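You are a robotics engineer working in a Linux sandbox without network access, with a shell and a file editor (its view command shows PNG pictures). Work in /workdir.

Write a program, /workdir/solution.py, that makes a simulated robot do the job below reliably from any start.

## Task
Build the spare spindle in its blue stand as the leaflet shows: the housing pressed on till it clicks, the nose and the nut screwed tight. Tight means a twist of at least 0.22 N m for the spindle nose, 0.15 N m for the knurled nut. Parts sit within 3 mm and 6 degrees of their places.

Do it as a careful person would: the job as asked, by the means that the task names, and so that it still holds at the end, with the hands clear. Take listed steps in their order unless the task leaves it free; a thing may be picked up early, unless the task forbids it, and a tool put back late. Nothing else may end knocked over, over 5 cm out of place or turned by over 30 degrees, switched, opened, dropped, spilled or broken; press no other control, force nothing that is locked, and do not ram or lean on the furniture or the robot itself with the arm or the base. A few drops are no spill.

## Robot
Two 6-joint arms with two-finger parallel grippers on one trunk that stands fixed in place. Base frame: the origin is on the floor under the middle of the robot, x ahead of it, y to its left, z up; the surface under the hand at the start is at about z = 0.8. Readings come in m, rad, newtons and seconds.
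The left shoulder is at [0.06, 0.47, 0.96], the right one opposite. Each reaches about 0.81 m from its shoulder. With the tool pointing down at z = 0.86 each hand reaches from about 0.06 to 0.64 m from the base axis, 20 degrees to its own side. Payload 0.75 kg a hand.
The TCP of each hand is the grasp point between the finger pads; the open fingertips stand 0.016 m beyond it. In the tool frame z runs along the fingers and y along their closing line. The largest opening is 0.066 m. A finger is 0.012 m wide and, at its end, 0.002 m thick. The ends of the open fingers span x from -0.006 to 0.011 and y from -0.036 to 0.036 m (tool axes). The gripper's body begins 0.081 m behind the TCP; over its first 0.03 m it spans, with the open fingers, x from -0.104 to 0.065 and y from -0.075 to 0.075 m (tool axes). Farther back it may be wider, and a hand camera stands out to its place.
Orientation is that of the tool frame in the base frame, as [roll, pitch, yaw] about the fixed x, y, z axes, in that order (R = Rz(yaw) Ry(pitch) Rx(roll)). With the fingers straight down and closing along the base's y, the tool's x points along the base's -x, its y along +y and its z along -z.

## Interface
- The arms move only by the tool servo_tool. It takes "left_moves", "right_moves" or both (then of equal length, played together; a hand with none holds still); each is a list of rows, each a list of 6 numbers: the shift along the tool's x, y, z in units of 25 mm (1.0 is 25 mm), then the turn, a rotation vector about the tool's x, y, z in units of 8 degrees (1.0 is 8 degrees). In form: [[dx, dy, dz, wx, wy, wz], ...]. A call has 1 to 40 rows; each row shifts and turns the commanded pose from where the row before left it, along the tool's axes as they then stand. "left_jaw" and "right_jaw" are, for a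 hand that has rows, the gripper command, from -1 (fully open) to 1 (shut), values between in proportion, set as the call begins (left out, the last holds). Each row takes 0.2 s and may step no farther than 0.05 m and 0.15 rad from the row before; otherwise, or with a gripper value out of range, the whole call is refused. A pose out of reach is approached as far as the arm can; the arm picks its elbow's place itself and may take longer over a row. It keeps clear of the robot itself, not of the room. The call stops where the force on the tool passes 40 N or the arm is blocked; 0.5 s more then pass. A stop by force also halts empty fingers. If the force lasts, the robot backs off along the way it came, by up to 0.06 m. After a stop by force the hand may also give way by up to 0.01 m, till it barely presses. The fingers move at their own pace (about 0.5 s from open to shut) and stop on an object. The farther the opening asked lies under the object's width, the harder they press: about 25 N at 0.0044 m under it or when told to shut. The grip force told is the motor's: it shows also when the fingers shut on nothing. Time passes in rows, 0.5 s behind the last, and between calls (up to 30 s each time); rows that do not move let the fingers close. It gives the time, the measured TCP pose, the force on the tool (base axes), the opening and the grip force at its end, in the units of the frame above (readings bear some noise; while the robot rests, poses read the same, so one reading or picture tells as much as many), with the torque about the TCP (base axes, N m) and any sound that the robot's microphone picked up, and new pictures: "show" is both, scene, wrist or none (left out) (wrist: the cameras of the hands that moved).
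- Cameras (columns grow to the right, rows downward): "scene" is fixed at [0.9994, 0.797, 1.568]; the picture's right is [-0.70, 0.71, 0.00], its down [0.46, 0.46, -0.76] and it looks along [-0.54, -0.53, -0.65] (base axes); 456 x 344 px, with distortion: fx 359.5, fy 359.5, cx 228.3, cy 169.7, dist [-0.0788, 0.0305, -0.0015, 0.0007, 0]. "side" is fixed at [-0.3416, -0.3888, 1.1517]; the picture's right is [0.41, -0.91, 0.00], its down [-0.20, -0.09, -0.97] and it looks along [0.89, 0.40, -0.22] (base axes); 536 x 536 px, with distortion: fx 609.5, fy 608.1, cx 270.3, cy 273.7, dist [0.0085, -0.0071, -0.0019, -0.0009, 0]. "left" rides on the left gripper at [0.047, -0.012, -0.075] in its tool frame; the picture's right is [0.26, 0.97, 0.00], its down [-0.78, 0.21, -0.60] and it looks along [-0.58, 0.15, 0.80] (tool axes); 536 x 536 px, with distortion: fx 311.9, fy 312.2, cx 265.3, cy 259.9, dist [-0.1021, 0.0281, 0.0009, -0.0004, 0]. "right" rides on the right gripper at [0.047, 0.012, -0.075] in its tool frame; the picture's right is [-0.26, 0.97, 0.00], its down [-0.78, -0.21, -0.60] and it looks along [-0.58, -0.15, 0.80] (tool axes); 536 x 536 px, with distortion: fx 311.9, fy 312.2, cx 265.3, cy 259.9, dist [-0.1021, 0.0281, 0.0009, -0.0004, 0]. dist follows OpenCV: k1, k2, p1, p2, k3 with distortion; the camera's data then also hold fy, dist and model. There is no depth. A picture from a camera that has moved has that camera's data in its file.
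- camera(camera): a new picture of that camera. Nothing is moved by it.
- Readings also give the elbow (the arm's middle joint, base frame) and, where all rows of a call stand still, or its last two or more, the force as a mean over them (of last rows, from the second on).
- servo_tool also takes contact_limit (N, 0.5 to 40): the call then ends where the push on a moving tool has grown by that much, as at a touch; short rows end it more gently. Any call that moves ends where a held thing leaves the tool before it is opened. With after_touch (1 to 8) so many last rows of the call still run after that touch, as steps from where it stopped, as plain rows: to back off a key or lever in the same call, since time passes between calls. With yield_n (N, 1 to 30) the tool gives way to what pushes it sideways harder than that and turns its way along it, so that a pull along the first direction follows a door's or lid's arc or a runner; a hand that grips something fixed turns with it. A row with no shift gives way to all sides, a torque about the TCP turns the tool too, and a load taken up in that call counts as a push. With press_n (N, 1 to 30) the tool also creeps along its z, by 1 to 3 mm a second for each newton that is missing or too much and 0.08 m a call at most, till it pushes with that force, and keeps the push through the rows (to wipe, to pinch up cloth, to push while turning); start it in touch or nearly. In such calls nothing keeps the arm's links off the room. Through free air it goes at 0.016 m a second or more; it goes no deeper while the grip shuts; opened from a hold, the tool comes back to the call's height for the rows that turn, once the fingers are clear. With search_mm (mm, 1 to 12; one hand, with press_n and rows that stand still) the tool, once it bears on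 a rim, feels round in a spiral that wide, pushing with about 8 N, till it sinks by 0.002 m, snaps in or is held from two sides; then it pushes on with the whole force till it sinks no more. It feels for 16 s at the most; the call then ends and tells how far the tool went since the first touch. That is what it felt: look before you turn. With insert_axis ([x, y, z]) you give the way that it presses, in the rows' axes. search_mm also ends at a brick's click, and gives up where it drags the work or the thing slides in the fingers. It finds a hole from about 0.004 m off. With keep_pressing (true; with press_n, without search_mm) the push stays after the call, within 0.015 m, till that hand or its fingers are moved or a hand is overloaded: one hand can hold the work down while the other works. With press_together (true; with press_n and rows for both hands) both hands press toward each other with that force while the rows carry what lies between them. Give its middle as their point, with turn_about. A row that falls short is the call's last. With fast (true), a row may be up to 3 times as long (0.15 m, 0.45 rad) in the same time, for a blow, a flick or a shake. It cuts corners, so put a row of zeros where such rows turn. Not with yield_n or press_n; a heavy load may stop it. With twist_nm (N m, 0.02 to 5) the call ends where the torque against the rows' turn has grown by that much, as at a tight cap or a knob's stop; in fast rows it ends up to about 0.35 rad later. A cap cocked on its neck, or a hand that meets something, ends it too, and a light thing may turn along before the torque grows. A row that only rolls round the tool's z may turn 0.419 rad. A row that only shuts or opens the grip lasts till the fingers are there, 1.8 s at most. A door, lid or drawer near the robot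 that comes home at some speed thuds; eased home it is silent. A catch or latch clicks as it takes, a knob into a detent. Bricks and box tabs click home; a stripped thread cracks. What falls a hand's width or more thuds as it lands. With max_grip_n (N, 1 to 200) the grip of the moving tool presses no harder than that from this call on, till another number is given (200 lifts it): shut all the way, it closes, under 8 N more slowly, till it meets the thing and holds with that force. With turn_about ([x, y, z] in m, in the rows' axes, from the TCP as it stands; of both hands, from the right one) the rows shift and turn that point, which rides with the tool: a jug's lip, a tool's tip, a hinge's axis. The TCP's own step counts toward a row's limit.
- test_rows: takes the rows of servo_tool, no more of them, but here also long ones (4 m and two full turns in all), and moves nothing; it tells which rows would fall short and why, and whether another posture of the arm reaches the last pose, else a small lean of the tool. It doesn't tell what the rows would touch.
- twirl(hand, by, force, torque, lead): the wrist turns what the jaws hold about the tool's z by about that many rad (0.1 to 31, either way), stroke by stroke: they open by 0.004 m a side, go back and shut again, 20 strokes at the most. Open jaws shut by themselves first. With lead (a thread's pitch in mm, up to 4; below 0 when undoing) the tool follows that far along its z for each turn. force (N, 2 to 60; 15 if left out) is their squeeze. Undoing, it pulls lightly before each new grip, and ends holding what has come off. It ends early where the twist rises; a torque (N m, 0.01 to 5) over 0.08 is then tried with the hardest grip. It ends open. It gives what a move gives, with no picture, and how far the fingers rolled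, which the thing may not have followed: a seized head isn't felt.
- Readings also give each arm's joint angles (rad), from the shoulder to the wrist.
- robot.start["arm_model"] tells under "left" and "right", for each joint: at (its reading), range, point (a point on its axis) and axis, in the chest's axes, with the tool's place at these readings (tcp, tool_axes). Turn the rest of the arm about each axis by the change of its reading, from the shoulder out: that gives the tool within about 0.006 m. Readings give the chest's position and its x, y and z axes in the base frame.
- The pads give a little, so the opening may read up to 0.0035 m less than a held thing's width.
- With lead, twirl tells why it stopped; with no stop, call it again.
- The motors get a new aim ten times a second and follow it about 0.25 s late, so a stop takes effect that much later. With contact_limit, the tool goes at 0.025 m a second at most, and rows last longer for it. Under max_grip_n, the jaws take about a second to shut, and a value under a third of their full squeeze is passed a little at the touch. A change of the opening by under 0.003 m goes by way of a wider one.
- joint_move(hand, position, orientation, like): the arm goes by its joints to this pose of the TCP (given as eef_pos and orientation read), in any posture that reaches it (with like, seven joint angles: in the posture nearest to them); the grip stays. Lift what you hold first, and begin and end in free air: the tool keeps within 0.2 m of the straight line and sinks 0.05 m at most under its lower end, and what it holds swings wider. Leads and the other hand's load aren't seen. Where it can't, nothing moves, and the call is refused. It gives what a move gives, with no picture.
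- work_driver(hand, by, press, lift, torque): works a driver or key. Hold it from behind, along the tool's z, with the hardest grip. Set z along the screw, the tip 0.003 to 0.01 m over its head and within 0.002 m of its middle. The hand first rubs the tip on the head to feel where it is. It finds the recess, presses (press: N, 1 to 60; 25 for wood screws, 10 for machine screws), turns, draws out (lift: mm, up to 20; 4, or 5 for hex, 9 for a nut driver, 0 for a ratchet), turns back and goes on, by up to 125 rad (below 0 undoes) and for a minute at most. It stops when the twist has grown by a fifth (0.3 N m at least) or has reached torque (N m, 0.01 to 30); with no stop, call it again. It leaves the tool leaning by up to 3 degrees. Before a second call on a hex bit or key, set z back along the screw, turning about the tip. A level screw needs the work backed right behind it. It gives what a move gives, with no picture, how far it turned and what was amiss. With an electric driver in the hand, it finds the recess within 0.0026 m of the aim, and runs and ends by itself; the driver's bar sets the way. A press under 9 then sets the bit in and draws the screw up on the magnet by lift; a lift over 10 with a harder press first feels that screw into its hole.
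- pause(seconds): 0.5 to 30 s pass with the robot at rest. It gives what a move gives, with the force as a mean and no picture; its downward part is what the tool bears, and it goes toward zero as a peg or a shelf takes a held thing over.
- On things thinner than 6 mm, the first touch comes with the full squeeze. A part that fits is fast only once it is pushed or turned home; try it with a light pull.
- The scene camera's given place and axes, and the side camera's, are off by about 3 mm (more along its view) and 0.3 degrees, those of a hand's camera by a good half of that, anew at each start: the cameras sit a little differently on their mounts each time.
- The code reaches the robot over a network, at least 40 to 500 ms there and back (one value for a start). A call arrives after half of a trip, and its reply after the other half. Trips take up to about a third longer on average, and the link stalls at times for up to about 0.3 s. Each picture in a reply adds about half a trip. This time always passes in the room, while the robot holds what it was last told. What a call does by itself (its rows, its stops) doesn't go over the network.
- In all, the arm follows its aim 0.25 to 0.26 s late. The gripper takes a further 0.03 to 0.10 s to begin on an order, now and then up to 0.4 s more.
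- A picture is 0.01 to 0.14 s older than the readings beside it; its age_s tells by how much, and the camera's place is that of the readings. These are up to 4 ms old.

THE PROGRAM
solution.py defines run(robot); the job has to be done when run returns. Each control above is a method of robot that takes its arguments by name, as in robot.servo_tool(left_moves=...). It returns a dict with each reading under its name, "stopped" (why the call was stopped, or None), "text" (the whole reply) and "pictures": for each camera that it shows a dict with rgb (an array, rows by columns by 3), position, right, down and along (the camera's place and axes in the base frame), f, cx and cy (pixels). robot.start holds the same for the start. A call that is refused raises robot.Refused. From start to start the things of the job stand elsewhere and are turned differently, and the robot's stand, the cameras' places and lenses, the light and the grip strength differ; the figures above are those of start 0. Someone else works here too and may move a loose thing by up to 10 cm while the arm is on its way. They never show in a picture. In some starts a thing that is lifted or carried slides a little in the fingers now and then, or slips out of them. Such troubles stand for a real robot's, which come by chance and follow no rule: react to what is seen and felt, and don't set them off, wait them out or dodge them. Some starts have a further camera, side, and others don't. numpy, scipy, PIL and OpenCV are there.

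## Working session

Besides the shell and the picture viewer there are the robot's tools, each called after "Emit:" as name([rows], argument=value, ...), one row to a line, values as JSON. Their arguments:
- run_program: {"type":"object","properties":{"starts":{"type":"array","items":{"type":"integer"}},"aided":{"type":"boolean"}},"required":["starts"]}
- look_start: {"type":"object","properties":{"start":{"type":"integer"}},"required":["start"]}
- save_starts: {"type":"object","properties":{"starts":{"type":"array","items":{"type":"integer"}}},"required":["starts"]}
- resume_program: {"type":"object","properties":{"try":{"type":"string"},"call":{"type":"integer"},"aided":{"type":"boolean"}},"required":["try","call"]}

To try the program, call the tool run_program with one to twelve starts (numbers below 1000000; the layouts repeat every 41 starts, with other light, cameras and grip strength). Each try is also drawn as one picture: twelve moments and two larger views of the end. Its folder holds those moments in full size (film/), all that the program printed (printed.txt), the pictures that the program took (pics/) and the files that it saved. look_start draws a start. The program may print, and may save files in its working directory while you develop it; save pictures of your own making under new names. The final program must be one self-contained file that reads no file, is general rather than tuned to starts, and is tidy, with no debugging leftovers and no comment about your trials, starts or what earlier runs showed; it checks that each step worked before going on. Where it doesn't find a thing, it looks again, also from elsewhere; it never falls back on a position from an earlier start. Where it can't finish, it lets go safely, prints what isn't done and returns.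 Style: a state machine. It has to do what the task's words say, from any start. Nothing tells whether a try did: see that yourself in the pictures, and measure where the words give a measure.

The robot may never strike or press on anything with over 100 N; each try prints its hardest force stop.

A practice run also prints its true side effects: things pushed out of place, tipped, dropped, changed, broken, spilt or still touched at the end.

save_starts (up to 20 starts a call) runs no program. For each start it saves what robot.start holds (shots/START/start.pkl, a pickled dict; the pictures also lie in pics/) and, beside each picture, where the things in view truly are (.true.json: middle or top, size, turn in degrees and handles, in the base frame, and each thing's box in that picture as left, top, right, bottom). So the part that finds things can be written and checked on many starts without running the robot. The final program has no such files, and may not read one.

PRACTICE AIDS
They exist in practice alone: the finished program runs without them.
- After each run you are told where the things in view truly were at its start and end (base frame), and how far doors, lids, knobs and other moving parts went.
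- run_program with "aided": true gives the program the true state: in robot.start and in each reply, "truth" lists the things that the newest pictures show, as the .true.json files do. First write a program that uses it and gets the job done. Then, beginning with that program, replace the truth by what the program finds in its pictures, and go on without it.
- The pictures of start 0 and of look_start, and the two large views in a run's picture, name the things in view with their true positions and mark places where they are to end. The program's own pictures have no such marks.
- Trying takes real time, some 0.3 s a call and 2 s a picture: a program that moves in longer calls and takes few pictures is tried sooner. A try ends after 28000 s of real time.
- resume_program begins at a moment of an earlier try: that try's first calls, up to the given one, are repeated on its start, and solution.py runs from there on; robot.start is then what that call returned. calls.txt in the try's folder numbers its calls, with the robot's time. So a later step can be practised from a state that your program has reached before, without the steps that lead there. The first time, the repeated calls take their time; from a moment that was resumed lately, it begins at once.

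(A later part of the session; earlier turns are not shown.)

```bash
cd /workdir; ls; wc -l src/*; cat src/80_threads*
```

```text
build.py
ckpt
dev
pics
runs
shots
solution.py
src
start0
v
   119 src/10_geometry.py
   194 src/20_shapes.py
   125 src/30_kit.py
   170 src/40_vision.py
   324 src/50_arm.py
   279 src/60_cell.py
    56 src/65_finding.py
   193 src/66_spotting.py
   125 src/68_looking.py
   309 src/70_skills.py
   170 src/80_threads.py
   300 src/90_job.py
  2364 total
# ---------------------------------------------------------------- holding and screwing

STROKE_STEP = 7.5 * DEG


class Hold:
    """A hand that comes from the side and holds a part of the spindle."""

    def __init__(self, cell, arm, body, away, lean):
        self.cell, self.arm, self.body = cell, arm, body
        height, depth = HOLDS[body.name]
        point = np.append(body.place[:2], height + 15 * MM * (lean - np.pi / 2))
        self.width = 2 * body.shape.radius_at(height - body.seat)
        self.opening = min(self.width + 34 * MM, FULL_OPENING)
        self.tool = backed_off(leaning(point, arm.heading(point) - arm.sign * away, lean), -depth)
        self.joints = [arm.joints_for(backed_off(self.tool, back)) for back in (0, 30 * MM)]
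        self.strain = max(arm.strain(q) for q in self.joints)
        self.cost = 0.5 * self.strain - 2 * away - 6 * lean + 9 * max(lean - np.pi / 2, 0)

    @classmethod
    def options(cls, cell, arm, body):
        """The clear ways for an arm to hold the body, the best first."""
        cloud = cell.cloud(arm, [body], cell.other(arm).parked)
        holds = [cls(cell, arm, body, away * DEG, lean * DEG)
                 for away in range(-30, 61, 15) for lean in range(70, 101, 10)]
        return sorted((hold for hold in holds if hold.strain < 6 and hold.joints[0][2] > WELL_BENT
                       and min(cell.clearance(arm, q, cloud, hold.opening) for q in hold.joints) > 2 * MM),
                      key=lambda hold: hold.cost)

    def take(self):
        """Comes in along the fingers, correcting the arm by its camera on the way, and shuts them."""
        cell, arm, tips = self.cell, self.arm, apply(self.tool, PINCH)
        cell.park(cell.other(arm))
        arm.jaw = self.opening
        cell.travel(arm, self.joints[1])
        look_at_spindle(cell, arm)
        cell.slide(arm, backed_off(self.tool, 10 * MM), pace=0.4)
        look_at_spindle(cell, arm)
        for back in (4 * MM, 0):
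            cell.nudge(arm, PINCH, tips - back * self.tool[:3, 2])
            note("hold", arm)
        if self.body.name == "rotor":
            self.enter_gap(tips)
        arm.jaw = 0
        cell.relax(arm, max_grip_n=200)
        cell.set_jaw(arm, 0, 1)
        note("hold", arm)
        if abs(arm.opening - self.width) > 3 * MM:
            raise Trouble(f"the {arm.side} hand did not get hold of the {self.body.name}")

    def enter_gap(self, tips):
        """Brings the fingers round the shaft between the nut and the dust ring, and lets them rest on the ring."""
        cell, arm = self.cell, self.arm
        for _ in range(8):
            cell.set_jaw(arm, self.width + 4 * MM, 2)
            note("gap", arm)
            if arm.opening < self.width + 6 * MM:
                break
            on_ring = arm.opening > cell.parts["knurled nut"].width
            cell.set_jaw(arm, self.opening, 1)
            cell.nudge(arm, PINCH, np.append(tips[:2], apply(arm.tool, PINCH)[2] + (3 * MM if on_ring else -1.2 * MM)))
        for down in (3.5 * MM, 6 * MM):
            cell.nudge(arm, PINCH, tips - UP * down, free=False)
            note("hold", arm)

    def leave(self):
        draw_back(self.cell, self.arm, self.opening, 35 * MM)


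class Screwing:
    """One hand holds the spindle, which would turn along. The other swings round it, leaning, stroke by stroke."""

    def __init__(self, cell, part):
        self.cell, self.part, self.thread = cell, part, THREADS[part.name]
        self.opening = min(part.width + 16 * MM, FULL_OPENING)
        self.point = np.append(part.place[:2], part.seat + part.grip + 2 * MM)
        plans = []
        for arm in sorted(cell.arms, key=lambda arm: arm.distance(self.point)):
            if not plans or max(map(merit, plans)) < 50:
                plans += self.plans(arm)
        if not plans:
            raise Trouble(f"the hands have no room to turn the {part.name}")
        _, self.arm, self.hold, self.lean, self.first, self.last = max(plans, key=merit)
        self.heading = (self.first + self.last) / 2
        note("screwing", self.arm.side, self.lean / DEG, self.first / DEG, self.last / DEG, self.hold.tool[:3, 2])

    def plans(self, arm):
        """Ways to hold and to turn, each with its merit: long strokes at a small lean."""
        cell = self.cell
        for hold in Hold.options(cell, cell.other(arm), cell.parts[self.thread.body])[:4]:
            cloud = cell.cloud(arm, [self.part], hold.joints[0])
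            for lean in (17, 24, 31, 38, 46):
                first, last = self.span(arm, lean * DEG, cloud)
                if first - last > 25 * DEG:
                    yield min((first - last) / DEG, 135) - 1.5 * (lean - 17), arm, hold, lean * DEG, first, last

    def span(self, arm, lean, cloud):
        """The first and last heading of the longest stroke that the arm can make at that lean, its elbow well bent."""
        middle, ends = arm.heading(self.point), []

        def possible(heading):
            q = arm.joints_for(leaning(self.point, heading, lean))
            return (arm.strain(q) < 3.5 and q[2] > WELL_BENT
                    and self.cell.clearance(arm, q, cloud, self.opening) > 4 * MM)

        if not possible(middle):
            return middle, middle
        for sense in (1, -1):
            count = 0
            while count < 12 and possible(middle + sense * (count + 1) * STROKE_STEP):
                count += 1
            ends.append(middle + sense * count * STROKE_STEP)
        return ends

    def reach(self):
        """Brings the open fingers of the turning hand round the part."""
        cell, arm = self.cell, self.arm
        tool, arm.jaw = leaning(self.point, self.heading, self.lean), self.opening
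        cell.travel(arm, arm.joints_for(backed_off(tool, 45 * MM)))
        look_at_spindle(cell, arm)
        cell.slide(arm, backed_off(tool, 12 * MM), pace=0.4)
        look_at_spindle(cell, arm)
        cell.slide(arm, tool, pace=0.3)
        note("there", arm)

    def swing(self, to, rows, wait=0, **options):
        """Swings the hand to a heading, after so many rows of waiting. Tells if a twist ended it early."""
        arm, path = self.arm, [self.arm.q] * (1 + wait)
        for heading in np.linspace(self.heading, to, rows + 1)[1:]:
            path.append(arm.joints_for(leaning(self.point, heading, self.lean), path[-1]))
        stopped = self.cell.follow({arm: path[1:]}, **options)["stopped"]
        self.heading = to + wrapped(np.arctan2(arm.tool[1, 2], arm.tool[0, 2]) - to)
        if stopped and "torque" not in stopped:
            raise Trouble(f"the {arm.side} arm was stopped: {stopped}")
        return bool(stopped)

    def regrip(self):
        """Opens, swings back and shuts again, and makes sure that both hands hold."""
        cell, arm = self.cell, self.arm
        arm.jaw = self.opening
        self.swing(self.first, 1 + int(abs(self.first - self.heading) / (2.5 * STROKE_STEP)), wait=2, pace=2.5)
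        cell.set_jaw(arm, 0, 2, max_grip_n=self.thread.squeeze)
        note("regrip", arm, self.cell.latched)
        if abs(arm.opening - self.part.width) > 4 * MM or abs(self.hold.arm.opening - self.hold.width) > 3.5 * MM:
            raise Trouble(f"a hand lost its grip while the {self.part.name} was turned")

    def stroke(self, rows, twist):
        """Takes a new grip and turns through one stroke. Tells if the twist was reached."""
        self.regrip()
        reached = self.swing(self.last, rows, pace=1, free=False, push=(0, 0, -2, 0, 0, 0), twist_nm=float(twist))
        self.part.turned += self.first - self.heading
        note("turn", self.arm, round(self.heading / DEG), round(twist, 3), reached, self.hold.arm.opening, (apply(self.hold.arm.tool, PINCH) * 1e3).round(1), self.cell.latched)
        return reached

    def turn(self):
        """Runs the thread down and tightens it. Returns the twist that was reached.

        A stop long before the thread's end counts only if the next stroke stops too. Where the fingers slip before
        the first twist is reached, slow strokes follow, each of which asks for less.
        """
        thread, stops = self.thread, 0
        while self.part.turned < thread.length:
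            stops = stops + 1 if self.stroke(round((self.first - self.last) / STROKE_STEP), thread.aim) else 0
            if stops > (self.part.turned < 0.85 * thread.length):
                return thread.aim
        twists = np.arange(thread.aim, 0.6 * thread.asked, -0.018).round(3)
        return next((twist for twist in twists if self.stroke(36, twist)), 0)

    def leave(self):
        draw_back(self.cell, self.arm, self.opening, 45 * MM)
```

```bash
cd /workdir; cat src/90_job*
```

```text
# ---------------------------------------------------------------- the job

State = enum.Enum("State", "WAKE LOCATE SURVEY SEARCH INSPECT PLAN GRIP LIFT ALIGN INSERT RELEASE CHECK SCREW CLICK "
                           "SET_DOWN RECOVER FINISH GIVE_UP DONE")
# How often a state may be entered for one part.
VISITS = {state: 12 for state in State} | {State.LOCATE: 3, State.SURVEY: 6, State.SCREW: 4, State.CLICK: 4,
                                           State.SET_DOWN: 4}


class Job:
    """The state machine. Each state has a method of its name, which does the step, checks it and names the next state.

    For each part it runs PLAN, GRIP, LIFT, ALIGN, INSERT, RELEASE and CHECK; for the nose and the nut also SCREW.
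    """

    def __init__(self, robot):
        self.cell = Cell(robot)
        self.to_do = list(self.cell.parts.values())
        self.visits = collections.Counter()
        self.overviews, self.views, self.eyes = [], [], []
        self.chosen = self.last_seen = None
        self.tight, self.twists = False, {}

    @property
    def part(self):
        return self.to_do[0]

    @property
    def arm(self):
        return self.chosen.arm

    @property
    def only_moving(self):
        """A part that the growing spindle would hem in is listed twice: first it is only moved to a free spot."""
        return self.part in self.to_do[1:]

    @property
    def detour(self):
        """The cost of setting the part down to take it anew."""
        return 4 + 6 * self.visits[State.SET_DOWN]

    def step(self, state):
        """Runs one state and gives the next."""
        self.visits[state] += 1
        note("state", state.name)
        if self.visits[state] > VISITS[state]:
            return State.DONE if state is State.GIVE_UP else State.GIVE_UP
        if self.to_do and self.part.pose is not None:
            self.last_seen = self.part.middle
        try:
            return getattr(self, state.name.lower())()
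        except (Trouble, self.cell.robot.Refused, np.linalg.LinAlgError) as trouble:
            print(f"{state.name}: {trouble}")
            return state if state is State.GIVE_UP else State.RECOVER

    def wake(self):
        """Finds how the cameras sit on the hands, and folds the arms out of the way."""
        start = self.cell.robot.start
        pictures = start["pictures"]
        self.overviews = [View(pictures["scene"], camera_pose(pictures["scene"]))]
        for arm in self.cell.arms:
            arm.find_mount(pictures[arm.side], start)
            self.overviews.append(arm.view(pictures[arm.side]))
        self.cell.fold()
        return State.LOCATE

    def locate(self):
        """Finds the board roughly: with all cameras, and if that led nowhere with the fixed one or the hands' alone.

        Until the survey shows what stands in the board's blocks, the arms keep clear of what might.
        """
        origin = find_board([self.overviews, self.overviews[:1], self.overviews[1:]][self.visits[State.LOCATE] - 1])
        for arm in self.cell.arms:
            arm.base = frame(None, -origin)
            arm.forget()
        for part in self.to_do:
            part.pose = part.holders[0] if part.holders else None
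        return State.SURVEY

    def survey(self):
        """Looks over the whole bench for the loose parts, and again from other places while some are missing."""
        cell, rounds = self.cell, self.visits[State.SURVEY]
        self.views += sweep(cell, stray=rounds > 1)
        if not all(arm.calibrated for arm in cell.arms):
            return State.SURVEY if self.views else State.LOCATE
        spot(cell, self.views, self.to_do)
        missing = [part for part in self.to_do if part.pose is None]
        if missing and rounds % 2:
            return State.SURVEY
        self.views, self.eyes = [], []
        if not cell.spindle() and not self.only_moving:
            self.to_do[:0] = [part for part in self.to_do[4:] if part not in missing and hemmed_in(cell, part)]
        return State.CHECK if self.part in missing and self.chosen else State.PLAN

    def search(self):
        """Looks for a part that is not where it was."""
        spot(self.cell, look_around(self.cell, self.last_seen * (1, 1, 0), 0.27), [self.part], 1.0)
        return State.SURVEY if self.part.pose is None else State.PLAN

    def inspect(self):
        """Takes a close look at a part whose stance is not sure."""
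        spot(self.cell, look_around(self.cell, self.part.middle, 0.19), [self.part], 1.0)
        self.part.sure = self.part.pose is not None
        return State.PLAN if self.part.sure else State.SEARCH

    def plan(self):
        """Chooses the arm and the grip for the next part."""
        part = self.part
        if part.pose is None:
            return State.SURVEY
        if not part.sure:
            return State.INSPECT
        self.chosen = plan_grip(self.cell, part, self.detour)
        if self.chosen is None:
            part.sure = False
            raise Trouble(f"there is no way to grip the {part.name}")
        return State.GRIP

    def grip(self):
        """Takes the part from the bench, or from the spindle if it has stuck there."""
        cell, part = self.cell, self.part
        cell.park(cell.other(self.arm))
        self.eyes, self.tight = [self.arm], False
        if not take(cell, self.chosen):
            part.pose = None
            raise Trouble(f"the {part.name} is not where it was")
        return State.INSERT if on_spindle(part) and self.visits[State.INSERT] < 3 else State.LIFT

    def lift(self):
        """Lifts the part clear, and looks how it sits in the hand."""
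        cell, part = self.cell, self.part
        if on_spindle(part):
            draw_off(cell, self.arm)
        else:
            rise(cell, self.arm, 45 * MM + 20 * MM * bool(part.holders))
        examine(cell, [self.arm], part, spread(1.5 * MM, 3 * DEG))
        return State.SET_DOWN if self.only_moving else State.ALIGN

    def align(self):
        """Brings the part over its seat, under the eye of the other hand."""
        cell, arm, part = self.cell, self.arm, self.part
        turn = onto_spindle(cell, arm, part, arm.in_hand, self.detour)[1]
        if turn is None or self.visits[State.ALIGN] % 5 == 0:
            return State.SET_DOWN
        tool = frame(about_z(turn), centre_line(cell, part, part.entry)) @ inverse(arm.in_hand)
        way = arm.slant(arm.joints_for(tool), 0.35)
        cell.park(cell.other(arm))
        cell.come_down(arm, shifted(tool, -way * 26 * MM))
        other, path = cell.other(arm), [shifted(tool, UP * z) for z in np.linspace(0, part.landing - part.entry, 4)]
        reserved = [arm.cloud(arm.joints_for(pose, arm.q), part.width + 16 * MM) for pose in path]
        watched = go_to_vantage(cell, other, UP * (part.entry + 5 * MM), 25 * DEG, 0.18, reserved=reserved)
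        self.eyes = [arm, other] if watched else [arm]
        if not examine(cell, self.eyes, part, spread(1.5 * MM, 2 * DEG), guide_of(cell, part)):
            return State.ALIGN
        if astray(cell, part, way, 8 * MM, 5 * DEG):
            return State.ALIGN
        return State.INSERT if glide_in(cell, arm, self.eyes, way) else State.LIFT

    def insert(self):
        """Lowers the part onto its seat. On the housing this is first tried lightly, as a push may free its catch."""
        cell, arm, part = self.cell, self.arm, self.part
        for press in (6, 10, 16, None):
            bears = lower(cell, arm, cell.parts["motor housing"].seated and self.visits[State.INSERT] == 1)
            seen = examine(cell, self.eyes, part, spread(1.5 * MM, 2 * DEG))
            down = part.place[2] < part.landing + 4.5 * MM
            if down and (part.name != "motor housing" or press_till_click(cell, arm)):
                return State.RELEASE
            if press is None or part.name == "small bearing" or seen and astray(cell, part, -UP, 4 * MM, 6 * DEG):
                return State.LIFT
            if bears:
                feel_in(cell, arm, press)

    def release(self):
        """Lets go of the part on its seat."""
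        let_go(self.cell, self.arm, self.part.width + 16 * MM)
        return State.CHECK

    def check(self):
        """Makes sure that the part sits where it should."""
        cell, part = self.cell, self.part
        height, afresh = part.level, not self.eyes
        if afresh:
            focus = UP * height + part.shape.middle
            self.eyes = [arm for arm in cell.arms if go_to_vantage(cell, arm, focus, 30 * DEG, 0.2)]
        part.seated, part.sure = False, find_on_spindle(cell, self.eyes, part, height)
        if not part.sure:
            self.eyes = []
            return State.SEARCH if afresh else State.CHECK
        if part.place[2] > part.landing + 2.5 * MM or astray(cell, part, -UP, 3 * MM, 5 * DEG):
            return State.PLAN
        if part.name in THREADS:
            self.check_thread()
        part.pose, part.seated = frame(None, np.append(part.place[:2], part.level)), True
        if part.name in THREADS and not self.tight:
            return State.SCREW
        if cell.parts["motor housing"].seated and not cell.latched:
            return State.CLICK
        print(f"The {part.name} is in place.")
        return self.next_part()

    def check_thread(self):
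        """Goes by the height that was seen where it belies the count of the turns. What stands high is not tight."""
        part, length = self.part, THREADS[self.part.name].length
        if abs(part.place[2] - part.level) > 3 * MM:
            part.turned = length * np.clip((part.landing - part.place[2]) / THREAD_LENGTH, 0, 1)
        self.tight &= part.turned > 0.85 * length or part.place[2] < part.seat + 1.2 * MM
        if self.tight:
            part.turned = length

    def next_part(self):
        self.to_do.pop(0)
        self.visits.clear()
        self.chosen, self.tight = None, False
        return State.PLAN if self.to_do else State.FINISH

    def screw(self):
        """Screws the part down and tightens it, while the other hand holds against it."""
        self.cell.line_up()
        cell, screwing = self.cell, Screwing(self.cell, self.part)
        screwing.hold.take()
        screwing.reach()
        twist = self.twists[self.part.name] = screwing.turn()
        screwing.leave()
        if screwing.hold.body.name == "motor housing":
            press_till_click(cell, screwing.hold.arm)
        screwing.hold.leave()
        print(f"The {self.part.name} took a twist of {twist:.2f} N m.")
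        self.tight, self.eyes = twist > 0, cell.arms
        return State.CHECK

    def click(self):
        """Presses the housing home again, after its catch was heard to let go."""
        cell = self.cell
        cell.line_up()
        holds = [hold for arm in cell.arms for hold in Hold.options(cell, arm, cell.parts["motor housing"])]
        if not holds:
            raise Trouble("the hands have no room to hold the motor housing")
        hold = sorted(holds, key=lambda hold: hold.strain)[3 * (self.visits[State.CLICK] - 1) % len(holds)]
        cell.park(hold.arm)
        hold.take()
        press_till_click(cell, hold.arm)
        hold.leave()
        self.eyes = []
        return State.CHECK

    def set_down(self):
        """Puts the part back on the bench, to take it anew."""
        self.cell.park(self.cell.other(self.arm))
        put_down(self.cell, self.arm)
        self.part.sure = False
        return self.next_part() if self.only_moving else State.PLAN

    def recover(self):
        """Gets the hands clear after a mishap, and goes on from what is known of the part."""
        cell, self.eyes = self.cell, []
        free_hands(cell)
        if any(arm.held for arm in cell.arms):
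            return State.LIFT
        if not self.to_do:
            return State.FINISH
        if not all(arm.calibrated for arm in cell.arms):
            return State.LOCATE
        if self.part.seated:
            return State.CHECK
        if self.part.pose is None and self.last_seen is not None:
            self.last_seen = cell.lost_at if cell.lost_at is not None else self.last_seen
            cell.lost_at = None
            return State.CHECK if np.hypot(*self.last_seen[:2]) < 40 * MM else State.SEARCH
        return State.PLAN

    def finish(self):
        """Takes the hands clear."""
        for arm in self.cell.arms:
            self.cell.park(arm)
        return State.DONE

    def give_up(self):
        """Lets go of the spindle, sets down what is carried, and takes the hands clear."""
        cell = self.cell
        free_hands(cell)
        for arm in sorted(cell.arms, key=lambda arm: bool(arm.held)):
            if arm.held:
                if on_spindle(arm.held):
                    draw_off(cell, arm)
                put_down(cell, arm)
            cell.park(arm)
        return State.DONE

    def undone(self):
        """What is left of the job, in words."""
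        left = [f"the {name} is not finished" for name, part in self.cell.parts.items() if part in self.to_do]
        return left + [f"the {name} may not be tight, as the fingers slipped over {twist:.2f} N m"
                       for name, twist in self.twists.items() if twist < THREADS[name].asked]


def run(robot):
    job, state = Job(robot), State.WAKE
    while state is not State.DONE:
        state = job.step(state)
    print(f"Not done: {'; '.join(job.undone())}." if job.undone() else "The spindle is built.")
```

```bash
cd /workdir; cat src/50_arm.py
```

```text
# ---------------------------------------------------------------- arms

UPPER_ARM, FOREARM, HAND, BEND = 0.30594, 0.3, 0.1997, 0.1974
LOWEST = np.array([-3.0, -1.75, 0.1, -2.9, 0.2, -2.9])
HIGHEST = np.array([3.0, 1.17, 3.0, 2.9, 2.1, 2.9])
SLACK = np.array([2.5, 8.0, 7.0, 2.0, 4.0, 1.5]) * 1e-3    # half of each joint's dead band, rad
SAG = np.array([0.0, -8.0, -7.5, 0.0, -2.0, 0.0]) * 1e-3   # command less reading in the middle of that band
WELL_BENT = 0.66                                            # straighter than this, the elbow follows short moves badly
STIFFNESS = np.array([43.0, 265.0, 227.0, 10.4, 37.0, 10.4])  # N m per rad
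OWN_MOMENTS = np.array([0.605, 0.35, 0.08])                 # on the shoulder, of each link when level, kg m
FULL_OPENING = 0.066
PINCH = np.array([4.0, 0, 15.0]) * MM                       # where the fingertips bear on a part

# One finger, in the tool frame less half the opening: its tip and its root, and the edges that its camera sees well.
FINGER = [[(x, y, 15.9) for x in (-1.6, 8.4) for y in (0, 1.6)] + [(x, y, -37) for x in (-20, 19) for y in (5, 24.5)],
          [(x, y, z) for y in (5.5, 27) for x, z in
           ((19, -37), (26, -44), (28, -51), (25, -58), (19, -81), (-21, -81), (-25.5, -52), (-20, -37))]]
FINGER_EDGES = np.array([[(-3.02, 0.22, 11.45), (-23.67, 5.90, -46.53)], [(-0.96, -0.17, 15.64), (7.31, 0.08, 16.36)],
                         [(0.81, 2.00, -5.16), (-15.66, 6.43, -52.02)], [(2.49, 1.92, -4.32), (9.50, 5.25, -39.49)],
                         [(9.28, 2.34, 11.82), (14.92, 14.76, -16.41)]]) * MM
FINGER_HULLS = [(side, Hull(np.array(corners) * (1, side, 1))) for corners in FINGER for side in (-1, 1)]
PALM_HULLS = [box((-104, -20), (-24, 24), (-130, -81)), box((-34, 30), (-75, 75), (-112, -81)),
              box((25, 65), (-35, 35), (-112, -70)), box((-45, 45), (-45, 45), (-235, -112))]


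def hand_hulls(tool, opening):
    return ([Thing("finger", hull, shifted(tool, tool[:3, 1] * side * opening / 2)) for side, hull in FINGER_HULLS]
            + [Thing("palm", hull, tool) for hull in PALM_HULLS])


def outreach(q):
    """The sines of the angles at which the upper arm, the forearm and the hand stand from the vertical."""
    return np.sin([q[1] + BEND, q[1] + q[2], q[1] + q[2] + q[4] * np.cos(q[3])])


class FingerEdges:
    """The edges of both open fingers, as a shape."""
    middle = np.zeros(3)

    def __init__(self, opening):
        t = np.linspace(0, 1, 25)[:, None, None]
        start, end = FINGER_EDGES[:, 0], FINGER_EDGES[:, 1]
        points = (start + t * (end - start)).reshape(-1, 3) + (0, opening / 2, 0)
        tangents = np.tile(unit(end - start), (len(t), 1))
        self.points, self.tangents = (np.vstack([v, v * (1, -1, 1)]) for v in (points, tangents))

    def edges(self, eye, step):
        return self.points, self.tangents, 0 * self.points

    def hides(self, points, eye):
        return np.zeros(len(points), bool)


class Arm:
    """One arm: its readings, its command, and a Kalman filter on how the true pose differs from the read one.

    The filter's states are offsets of the six joints, sag of three of them, a shift and a tilt of the shoulder, an
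    offset of the tool, and a rest that holds only near the present posture.
    """
    REST = np.repeat([0.7 * MM, 0.15 * DEG], 3)
    PRIOR = np.concatenate([np.array([1.5, 1, 1, 3, 3, 3]) * DEG, np.full(3, 1 * DEG), np.array([20, 20, 10]) * MM,
                            np.full(2, 0.3 * DEG), np.repeat([1 * MM, 0.2 * DEG], 3), REST])

    def __init__(self, side, reply):
        self.side, self.sign = side, 1 if side == "left" else -1
        self.shoulder = np.array([0.06, 0.47 * self.sign, 0.96])
        self.base = frame()
        self.forget()
        self.read(reply)
        self.edges = np.array([SAG - SLACK, SAG + SLACK])
        self.reset_aim()
        self.jaw = FULL_OPENING
        self.held = self.in_hand = None
        self.mount = None
        self.parked = np.array([-1.15 * self.sign, -0.8, 2.25, 0, 1.1, 0])

    def forget(self):
        self.errors, self.doubt = np.zeros(len(self.PRIOR)), np.diag(self.PRIOR ** 2)
        self.seen_at, self.calibrated = None, False

    # kinematics as the motors tell it, in the robot's frame

    def links(self, q):
        """The tool's pose, and each joint's axis with a point on it."""
        waist = about_z(q[0])
        fore = waist @ about_y(q[1] + q[2])
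        rolled = fore @ about_z(q[3])
        tool = rolled @ about_y(q[4]) @ about_z(q[5])
        elbow = self.shoulder + UPPER_ARM * (waist @ about_y(q[1] + BEND))[:, 2]
        wrist = elbow + FOREARM * fore[:, 2]
        axes = np.array([UP, waist[:, 1], waist[:, 1], fore[:, 2], rolled[:, 1], tool[:, 2]])
        return frame(tool, wrist + HAND * tool[:, 2]), axes, np.array([self.shoulder] * 2 + [elbow] + [wrist] * 3)

    def forward(self, q):
        return self.links(q)[0]

    def jacobian(self, q, point=np.zeros(3)):
        """Twist of a point of the tool for each joint's turn."""
        tool, axes, pivots = self.links(q)
        return np.hstack([cross(axes, apply(tool, point) - pivots), axes]).T

    def backward(self, tool):
        """Joints for a pose, with the elbow up and the wrist bent forward; None if it is out of reach."""
        x, y, z = wrist = tool[:3, 3] - HAND * tool[:3, 2] - self.shoulder
        bend = (wrist @ wrist - UPPER_ARM ** 2 - FOREARM ** 2) / (2 * UPPER_ARM * FOREARM)
        if abs(bend) > 1:
            return None
        waist, elbow = np.arctan2(y, x), np.arccos(bend)
        lift = np.arctan2(np.hypot(x, y), z) - np.arctan2(FOREARM * np.sin(elbow), UPPER_ARM + FOREARM * bend)
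        hand = (about_z(waist) @ about_y(lift + elbow)).T @ tool[:3, :3]
        return np.array([waist, lift - BEND, elbow + BEND, np.arctan2(hand[1, 2], hand[0, 2]),
                         np.arccos(np.clip(hand[2, 2], -1, 1)), np.arctan2(hand[2, 1], -hand[2, 0])])

    def nearest(self, tool, q, damping=0.003):
        """Joints for a pose, found by small steps from q."""
        for _ in range(6):
            jacobian, miss = self.jacobian(q), twist_between(self.forward(q), tool)
            q = q + np.linalg.solve(jacobian.T @ jacobian + damping ** 2 * np.eye(6), jacobian.T @ miss)
        return q

    def read(self, reply):
        """Takes in the readings. The joints are refined from the tool's pose, which is told more finely."""
        def value(name):
            return np.array(reply[f"{self.side}_{name}"], float)
        joints = value("joint angles")[[0, 1, 3, 4, 5, 6]] * np.array([-self.sign, 1, 1, -self.sign, 1, -self.sign])
        pose = frame(Rotation.from_euler("xyz", value("orientation")).as_matrix(), value("eef_pos"))
        self.q = self.nearest(pose, joints, 0.02)
        self.unexplained = inverse(self.forward(self.q)) @ pose
        self.opening = float(value("gripper_width"))
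        self.force = value("force")

    # the true pose, in the board's frame

    def tool_at(self, q, errors=None):
        """The tool's true pose at these readings."""
        e = self.errors if errors is None else errors
        upper, fore, hand = outreach(q)
        sag = np.array([0, e[6] * (0.55 * upper + 0.35 * fore + 0.1 * hand), e[7] * (0.78 * fore + 0.22 * hand),
                        0, e[8] * hand, 0])
        tool = turned_about(self.forward(q + e[:6] + sag), self.shoulder, rotation([e[12], e[13], 0]))
        return moved(self.base @ shifted(tool, e[9:12]) @ moved(frame(), e[14:20]), e[20:])

    @property
    def tool(self):
        return self.tool_at(self.q) @ self.unexplained

    def joints_for(self, tool, near=None):
        """The readings at which the tool truly has that pose; None if it is out of reach."""
        q = self.backward(inverse(self.base) @ tool) if near is None else near
        for _ in range(3 if near is None else 4):
            if q is None:
                return None
            wanted = self.forward(q) @ inverse(self.tool_at(q)) @ tool
            q = self.backward(wanted) if near is None else self.nearest(wanted, q)
        return q

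    def heading(self, point):
        """The bearing of a point from the shoulder."""
        x, y, _ = point - apply(self.base, self.shoulder)
        return np.arctan2(y, x)

    def distance(self, points):
        return np.linalg.norm((points - apply(self.base, self.shoulder))[..., :2], axis=-1)

    def toil(self, q, mass):
        """How hard it is to lead a mass finely there: far out, the elbow is coarse and the shoulder can barely lift."""
        if self.strain(q) == np.inf:
            return np.inf
        load = outreach(q) @ (OWN_MOMENTS + mass * np.array([UPPER_ARM, FOREARM, HAND]))
        return (max(1.05 - q[2], 0) / 0.2) ** 2 + (max(load - 0.94, 0) / 0.1) ** 2

    def strain(self, q):
        """How awkward a posture is; infinite if the arm cannot take it."""
        if q is None or (q < LOWEST).any() or (q > HIGHEST).any() or q[2] < 0.52:
            return np.inf
        return (min((q[3] / 0.9) ** 2, 1 + abs(q[3]) / 2) + (q[5] / 2.5) ** 2 + (max(0.85 - q[2], 0) / 0.3) ** 2
                + (max(0.42 - q[4], 0) / 0.12) ** 2)

    def spheres(self, q):
        """Spheres (x, y, z, radius) around the forearm, the upper arm and the hand."""
        q = q + self.errors[:6]
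        tool, _, pivots = self.links(q)
        forearm = pivots[2] + np.linspace(0, 1, 6)[:, None] * (pivots[3] - pivots[2])
        upper_arm = self.shoulder + np.outer([0.2, 0.25, 0.3], (about_z(q[0]) @ about_y(q[1]))[:, 2])
        hand = np.array([(0, 0, -150, 50), (0, 45, -100, 40), (0, -45, -100, 40), (35, 0, -95, 38), (-68, 0, -100, 42)]
                        + [(0, side * (self.opening / MM / 2 + y), z, r) for side in (-1, 1)
                           for y, z, r in ((15, -50, 30), (10, -18, 20), (3, 6, 12))]) * MM
        points = apply(self.base, np.vstack([forearm, upper_arm, apply(tool, hand[:, :3])]) + self.errors[9:12])
        return np.column_stack([points, np.concatenate([np.full(6, 0.045), np.full(3, 0.04), hand[:, 3]])])

    def cloud(self, q, opening):
        """Points (x, y, z, radius) of the forearm and the hand."""
        points = np.vstack([apply(hull.pose, hull.shape.wires) for hull in hand_hulls(self.tool_at(q), opening)])
        return np.vstack([self.spheres(q)[:6], np.column_stack([points, np.full(len(points), 4 * MM)])])

    def camera(self):
        """The camera's pose, and its change with each state of the filter."""
        if self.seen_at is not None:
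            keep = np.exp(-np.abs(self.q - self.seen_at).sum() / 1.0 - 0.02)
            scale = np.concatenate([np.ones(20), np.full(6, keep)])
            self.errors = self.errors * scale
            self.doubt = self.doubt * np.outer(scale, scale) + np.diag((1 - scale ** 2) * self.PRIOR ** 2)
        self.seen_at = self.q
        mount = self.unexplained @ self.mount
        pose = self.tool_at(self.q) @ mount
        slopes = [twist_between(pose, self.tool_at(self.q, self.errors + step) @ mount) / 1e-6
                  for step in np.eye(len(self.errors)) * 1e-6]
        return pose, np.array(slopes).T

    def view(self, picture):
        """A view from this arm's camera, with its own fingers masked."""
        pose, slopes = self.camera()
        view = View(picture, pose, slopes @ self.doubt @ slopes.T)
        for hull in hand_hulls(self.tool, self.opening)[:4]:
            corners = hull.shape.corners
            t = np.linspace(0, 1, 7)[:, None, None, None]
            points = apply(hull.pose, (corners[:, None] * t + corners * (1 - t)).reshape(-1, 3))
            points = points[(points - view.eye) @ view.pose[:3, 2] > 8 * MM]
            cv2.fillConvexPoly(view.mask, cv2.convexHull(np.round(view.project(points)).astype(np.int32)), 1)
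        view.mask = cv2.dilate(view.mask, cv2.getStructuringElement(cv2.MORPH_ELLIPSE, (9, 9)))
        view.slopes = slopes
        return view

    def learn(self, view):
        """Takes a view's fitted camera pose into the filter."""
        slopes = view.slopes
        before = slopes @ self.doubt @ slopes.T
        gain = self.doubt @ slopes.T @ np.linalg.inv(before)
        self.doubt = self.doubt - gain @ (before - view.doubt) @ gain.T
        for _ in range(3):
            pose = self.tool_at(self.q) @ self.unexplained @ self.mount
            self.errors = self.errors + gain @ twist_between(pose, view.pose)

    def find_mount(self, picture, reply):
        """Finds how the camera sits on the hand from the edges of the open fingers."""
        read = frame(Rotation.from_euler("xyz", reply[f"{self.side}_orientation"]).as_matrix(),
                     reply[f"{self.side}_eef_pos"])
        told, fingers = inverse(read) @ camera_pose(picture), Thing("fingers", FingerEdges(self.opening), frame())
        view, trials = View(picture, told), []
        for shift in itertools.product((-2 * MM, 0, 2 * MM), (-2 * MM, 2 * MM), (-4 * MM, 0, 4 * MM)):
            view.pose, view.doubt = told @ frame(None, shift), spread(2 * MM, 0.2 * DEG)
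            trials.append((fit([view], [fingers], [[]], (6, 4, 3, 2, 1.3, 0.9, 0.7))[view, fingers][1], view.pose))
        self.mount = max(trials, key=merit)[1]

    # commands

    def band(self, q):
        """Command less reading of each joint as it turns back, and forth. The shoulder's band grows with the reach."""
        reach = max(0, outreach(q) @ (0.55, 0.4, 0))
        return self.edges - np.outer([43e-3, 7e-3], [0, reach, 0, 0, 0, 0])

    def reset_aim(self):
        """At the start and after a stop the command lies in the middle of the dead bands."""
        self.edges = self.edges - self.edges.mean(0) + SAG
        self.aim = self.forward(self.q + self.band(self.q).mean(0))

    def lag(self):
        return self.nearest(self.aim, self.q, 0.02) - self.q

    def learn_band(self, motion):
        """A joint that has just moved freely stands at an edge of its dead band, which shows where that edge lies."""
        low, high = self.lag() - self.band(self.q)
        back, forth = (0.9 * np.clip(sense * motion / 3e-3 - 0.7, 0, 1) for sense in (-1, 1))
        low, high = np.where(low < 0, 0.7 + back / 4, back) * low, np.where(high > 0, 0.7 + forth / 4, forth) * high
        width = np.clip(self.edges[1] - self.edges[0] + 0.3 * (high - low), 1.2 * SLACK, 3.5 * SLACK)
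        edges = np.where(abs(low) > abs(high), self.edges[0] + low + np.outer([0, 1], width),
                         self.edges[1] + high - np.outer([1, 0], width))
        if np.abs(edges.mean(0) - SAG).max() < 0.05:
            self.edges = edges

    def rows(self, path, pace, push):
        """Rows along a path of joints. Each joint's command leads by its dead band, and by what makes the push.

        The pace is a share of the longest plain row. From 1 on each point of the path is one row; over 1 a fast one.
        """
        low, high = self.band(self.q)
        rows, last, within = [], self.q, np.clip((self.lag() - low) / (high - low), 0, 1)
        for goal in path:
            jacobian, (low, high) = self.jacobian(last), self.band(goal)
            within = np.clip(within + (goal - last) / 4e-3, 0, 1)
            lead = low + within * (high - low) + jacobian.T @ push / STIFFNESS
            travel = np.abs(jacobian * (goal - last))
            length = max(np.linalg.norm(travel[:3].sum(1)) / 0.05, np.linalg.norm(travel[3:].sum(1)) / 0.17)
            count = int(length / pace) if pace < 1 else 0
            for share in np.linspace(0, 1, count + 2)[0 if count else 1:]:
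                rows += self.rows_to(self.forward(last + share * (goal - last) + lead), pace=max(1, pace))
            last = goal
        return rows

    def rows_to(self, aim, step=0.047, pace=1):
        """Rows that take the command straight to a new aim."""
        twist = twist_between(self.aim, aim)
        count = 1 + int(max(np.linalg.norm(twist[:3]) / step, np.linalg.norm(twist[3:]) / 0.148) / pace)
        rows = []
        for _ in range(count):
            local = twist.reshape(2, 3) @ self.aim[:3, :3] / count
            rows.append([float(v) for v in (local / [[0.025], [8 * DEG]]).ravel()])
            self.aim = moved(self.aim, twist / count)
        return rows

    def nudged(self, point, shift, turn):
        """The command that shifts a point of the tool so far, though some joints may stay within their dead bands."""
        low, high = self.band(self.q)
        lag, jacobian = np.clip(self.lag(), low, high), self.jacobian(self.q)
        joints = np.linalg.solve(jacobian.T @ jacobian + 1e-4 * np.eye(6), jacobian.T)
        here = apply(self.tool_at(self.q), point)
        lever = np.array([apply(self.tool_at(self.q + step), point) - here for step in np.eye(6) * 1e-6]).T / 1e-6
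        command = np.concatenate([shift, turn]).reshape(2, 3) @ self.base[:3, :3]
        for _ in range(200):
            lead = lag + joints @ command.ravel()
            command[0] += 0.4 * (shift - lever @ (lead - np.clip(lead, low, high))) @ self.base[:3, :3]
        return moved(self.aim, command.ravel())

    def slant(self, q, aside):
        """A steep way down, per unit of height, along which neither the shoulder nor the elbow has to turn back."""
        _, axes, pivots = self.links(q)
        shoulder, elbow = cross(axes[1], pivots[3] - pivots[1:3])
        way = 0.5 * shoulder / -shoulder[2] + 0.5 * elbow / -elbow[2] + UP
        return self.base[:3, :3] @ (way / max(1, np.linalg.norm(way) / 0.3) - UP + aside * axes[1])


def camera_pose(picture):
    axes = np.column_stack([picture["right"], picture["down"], picture["along"]])
    return frame(Rotation.from_matrix(axes).as_matrix(), picture["position"])
```

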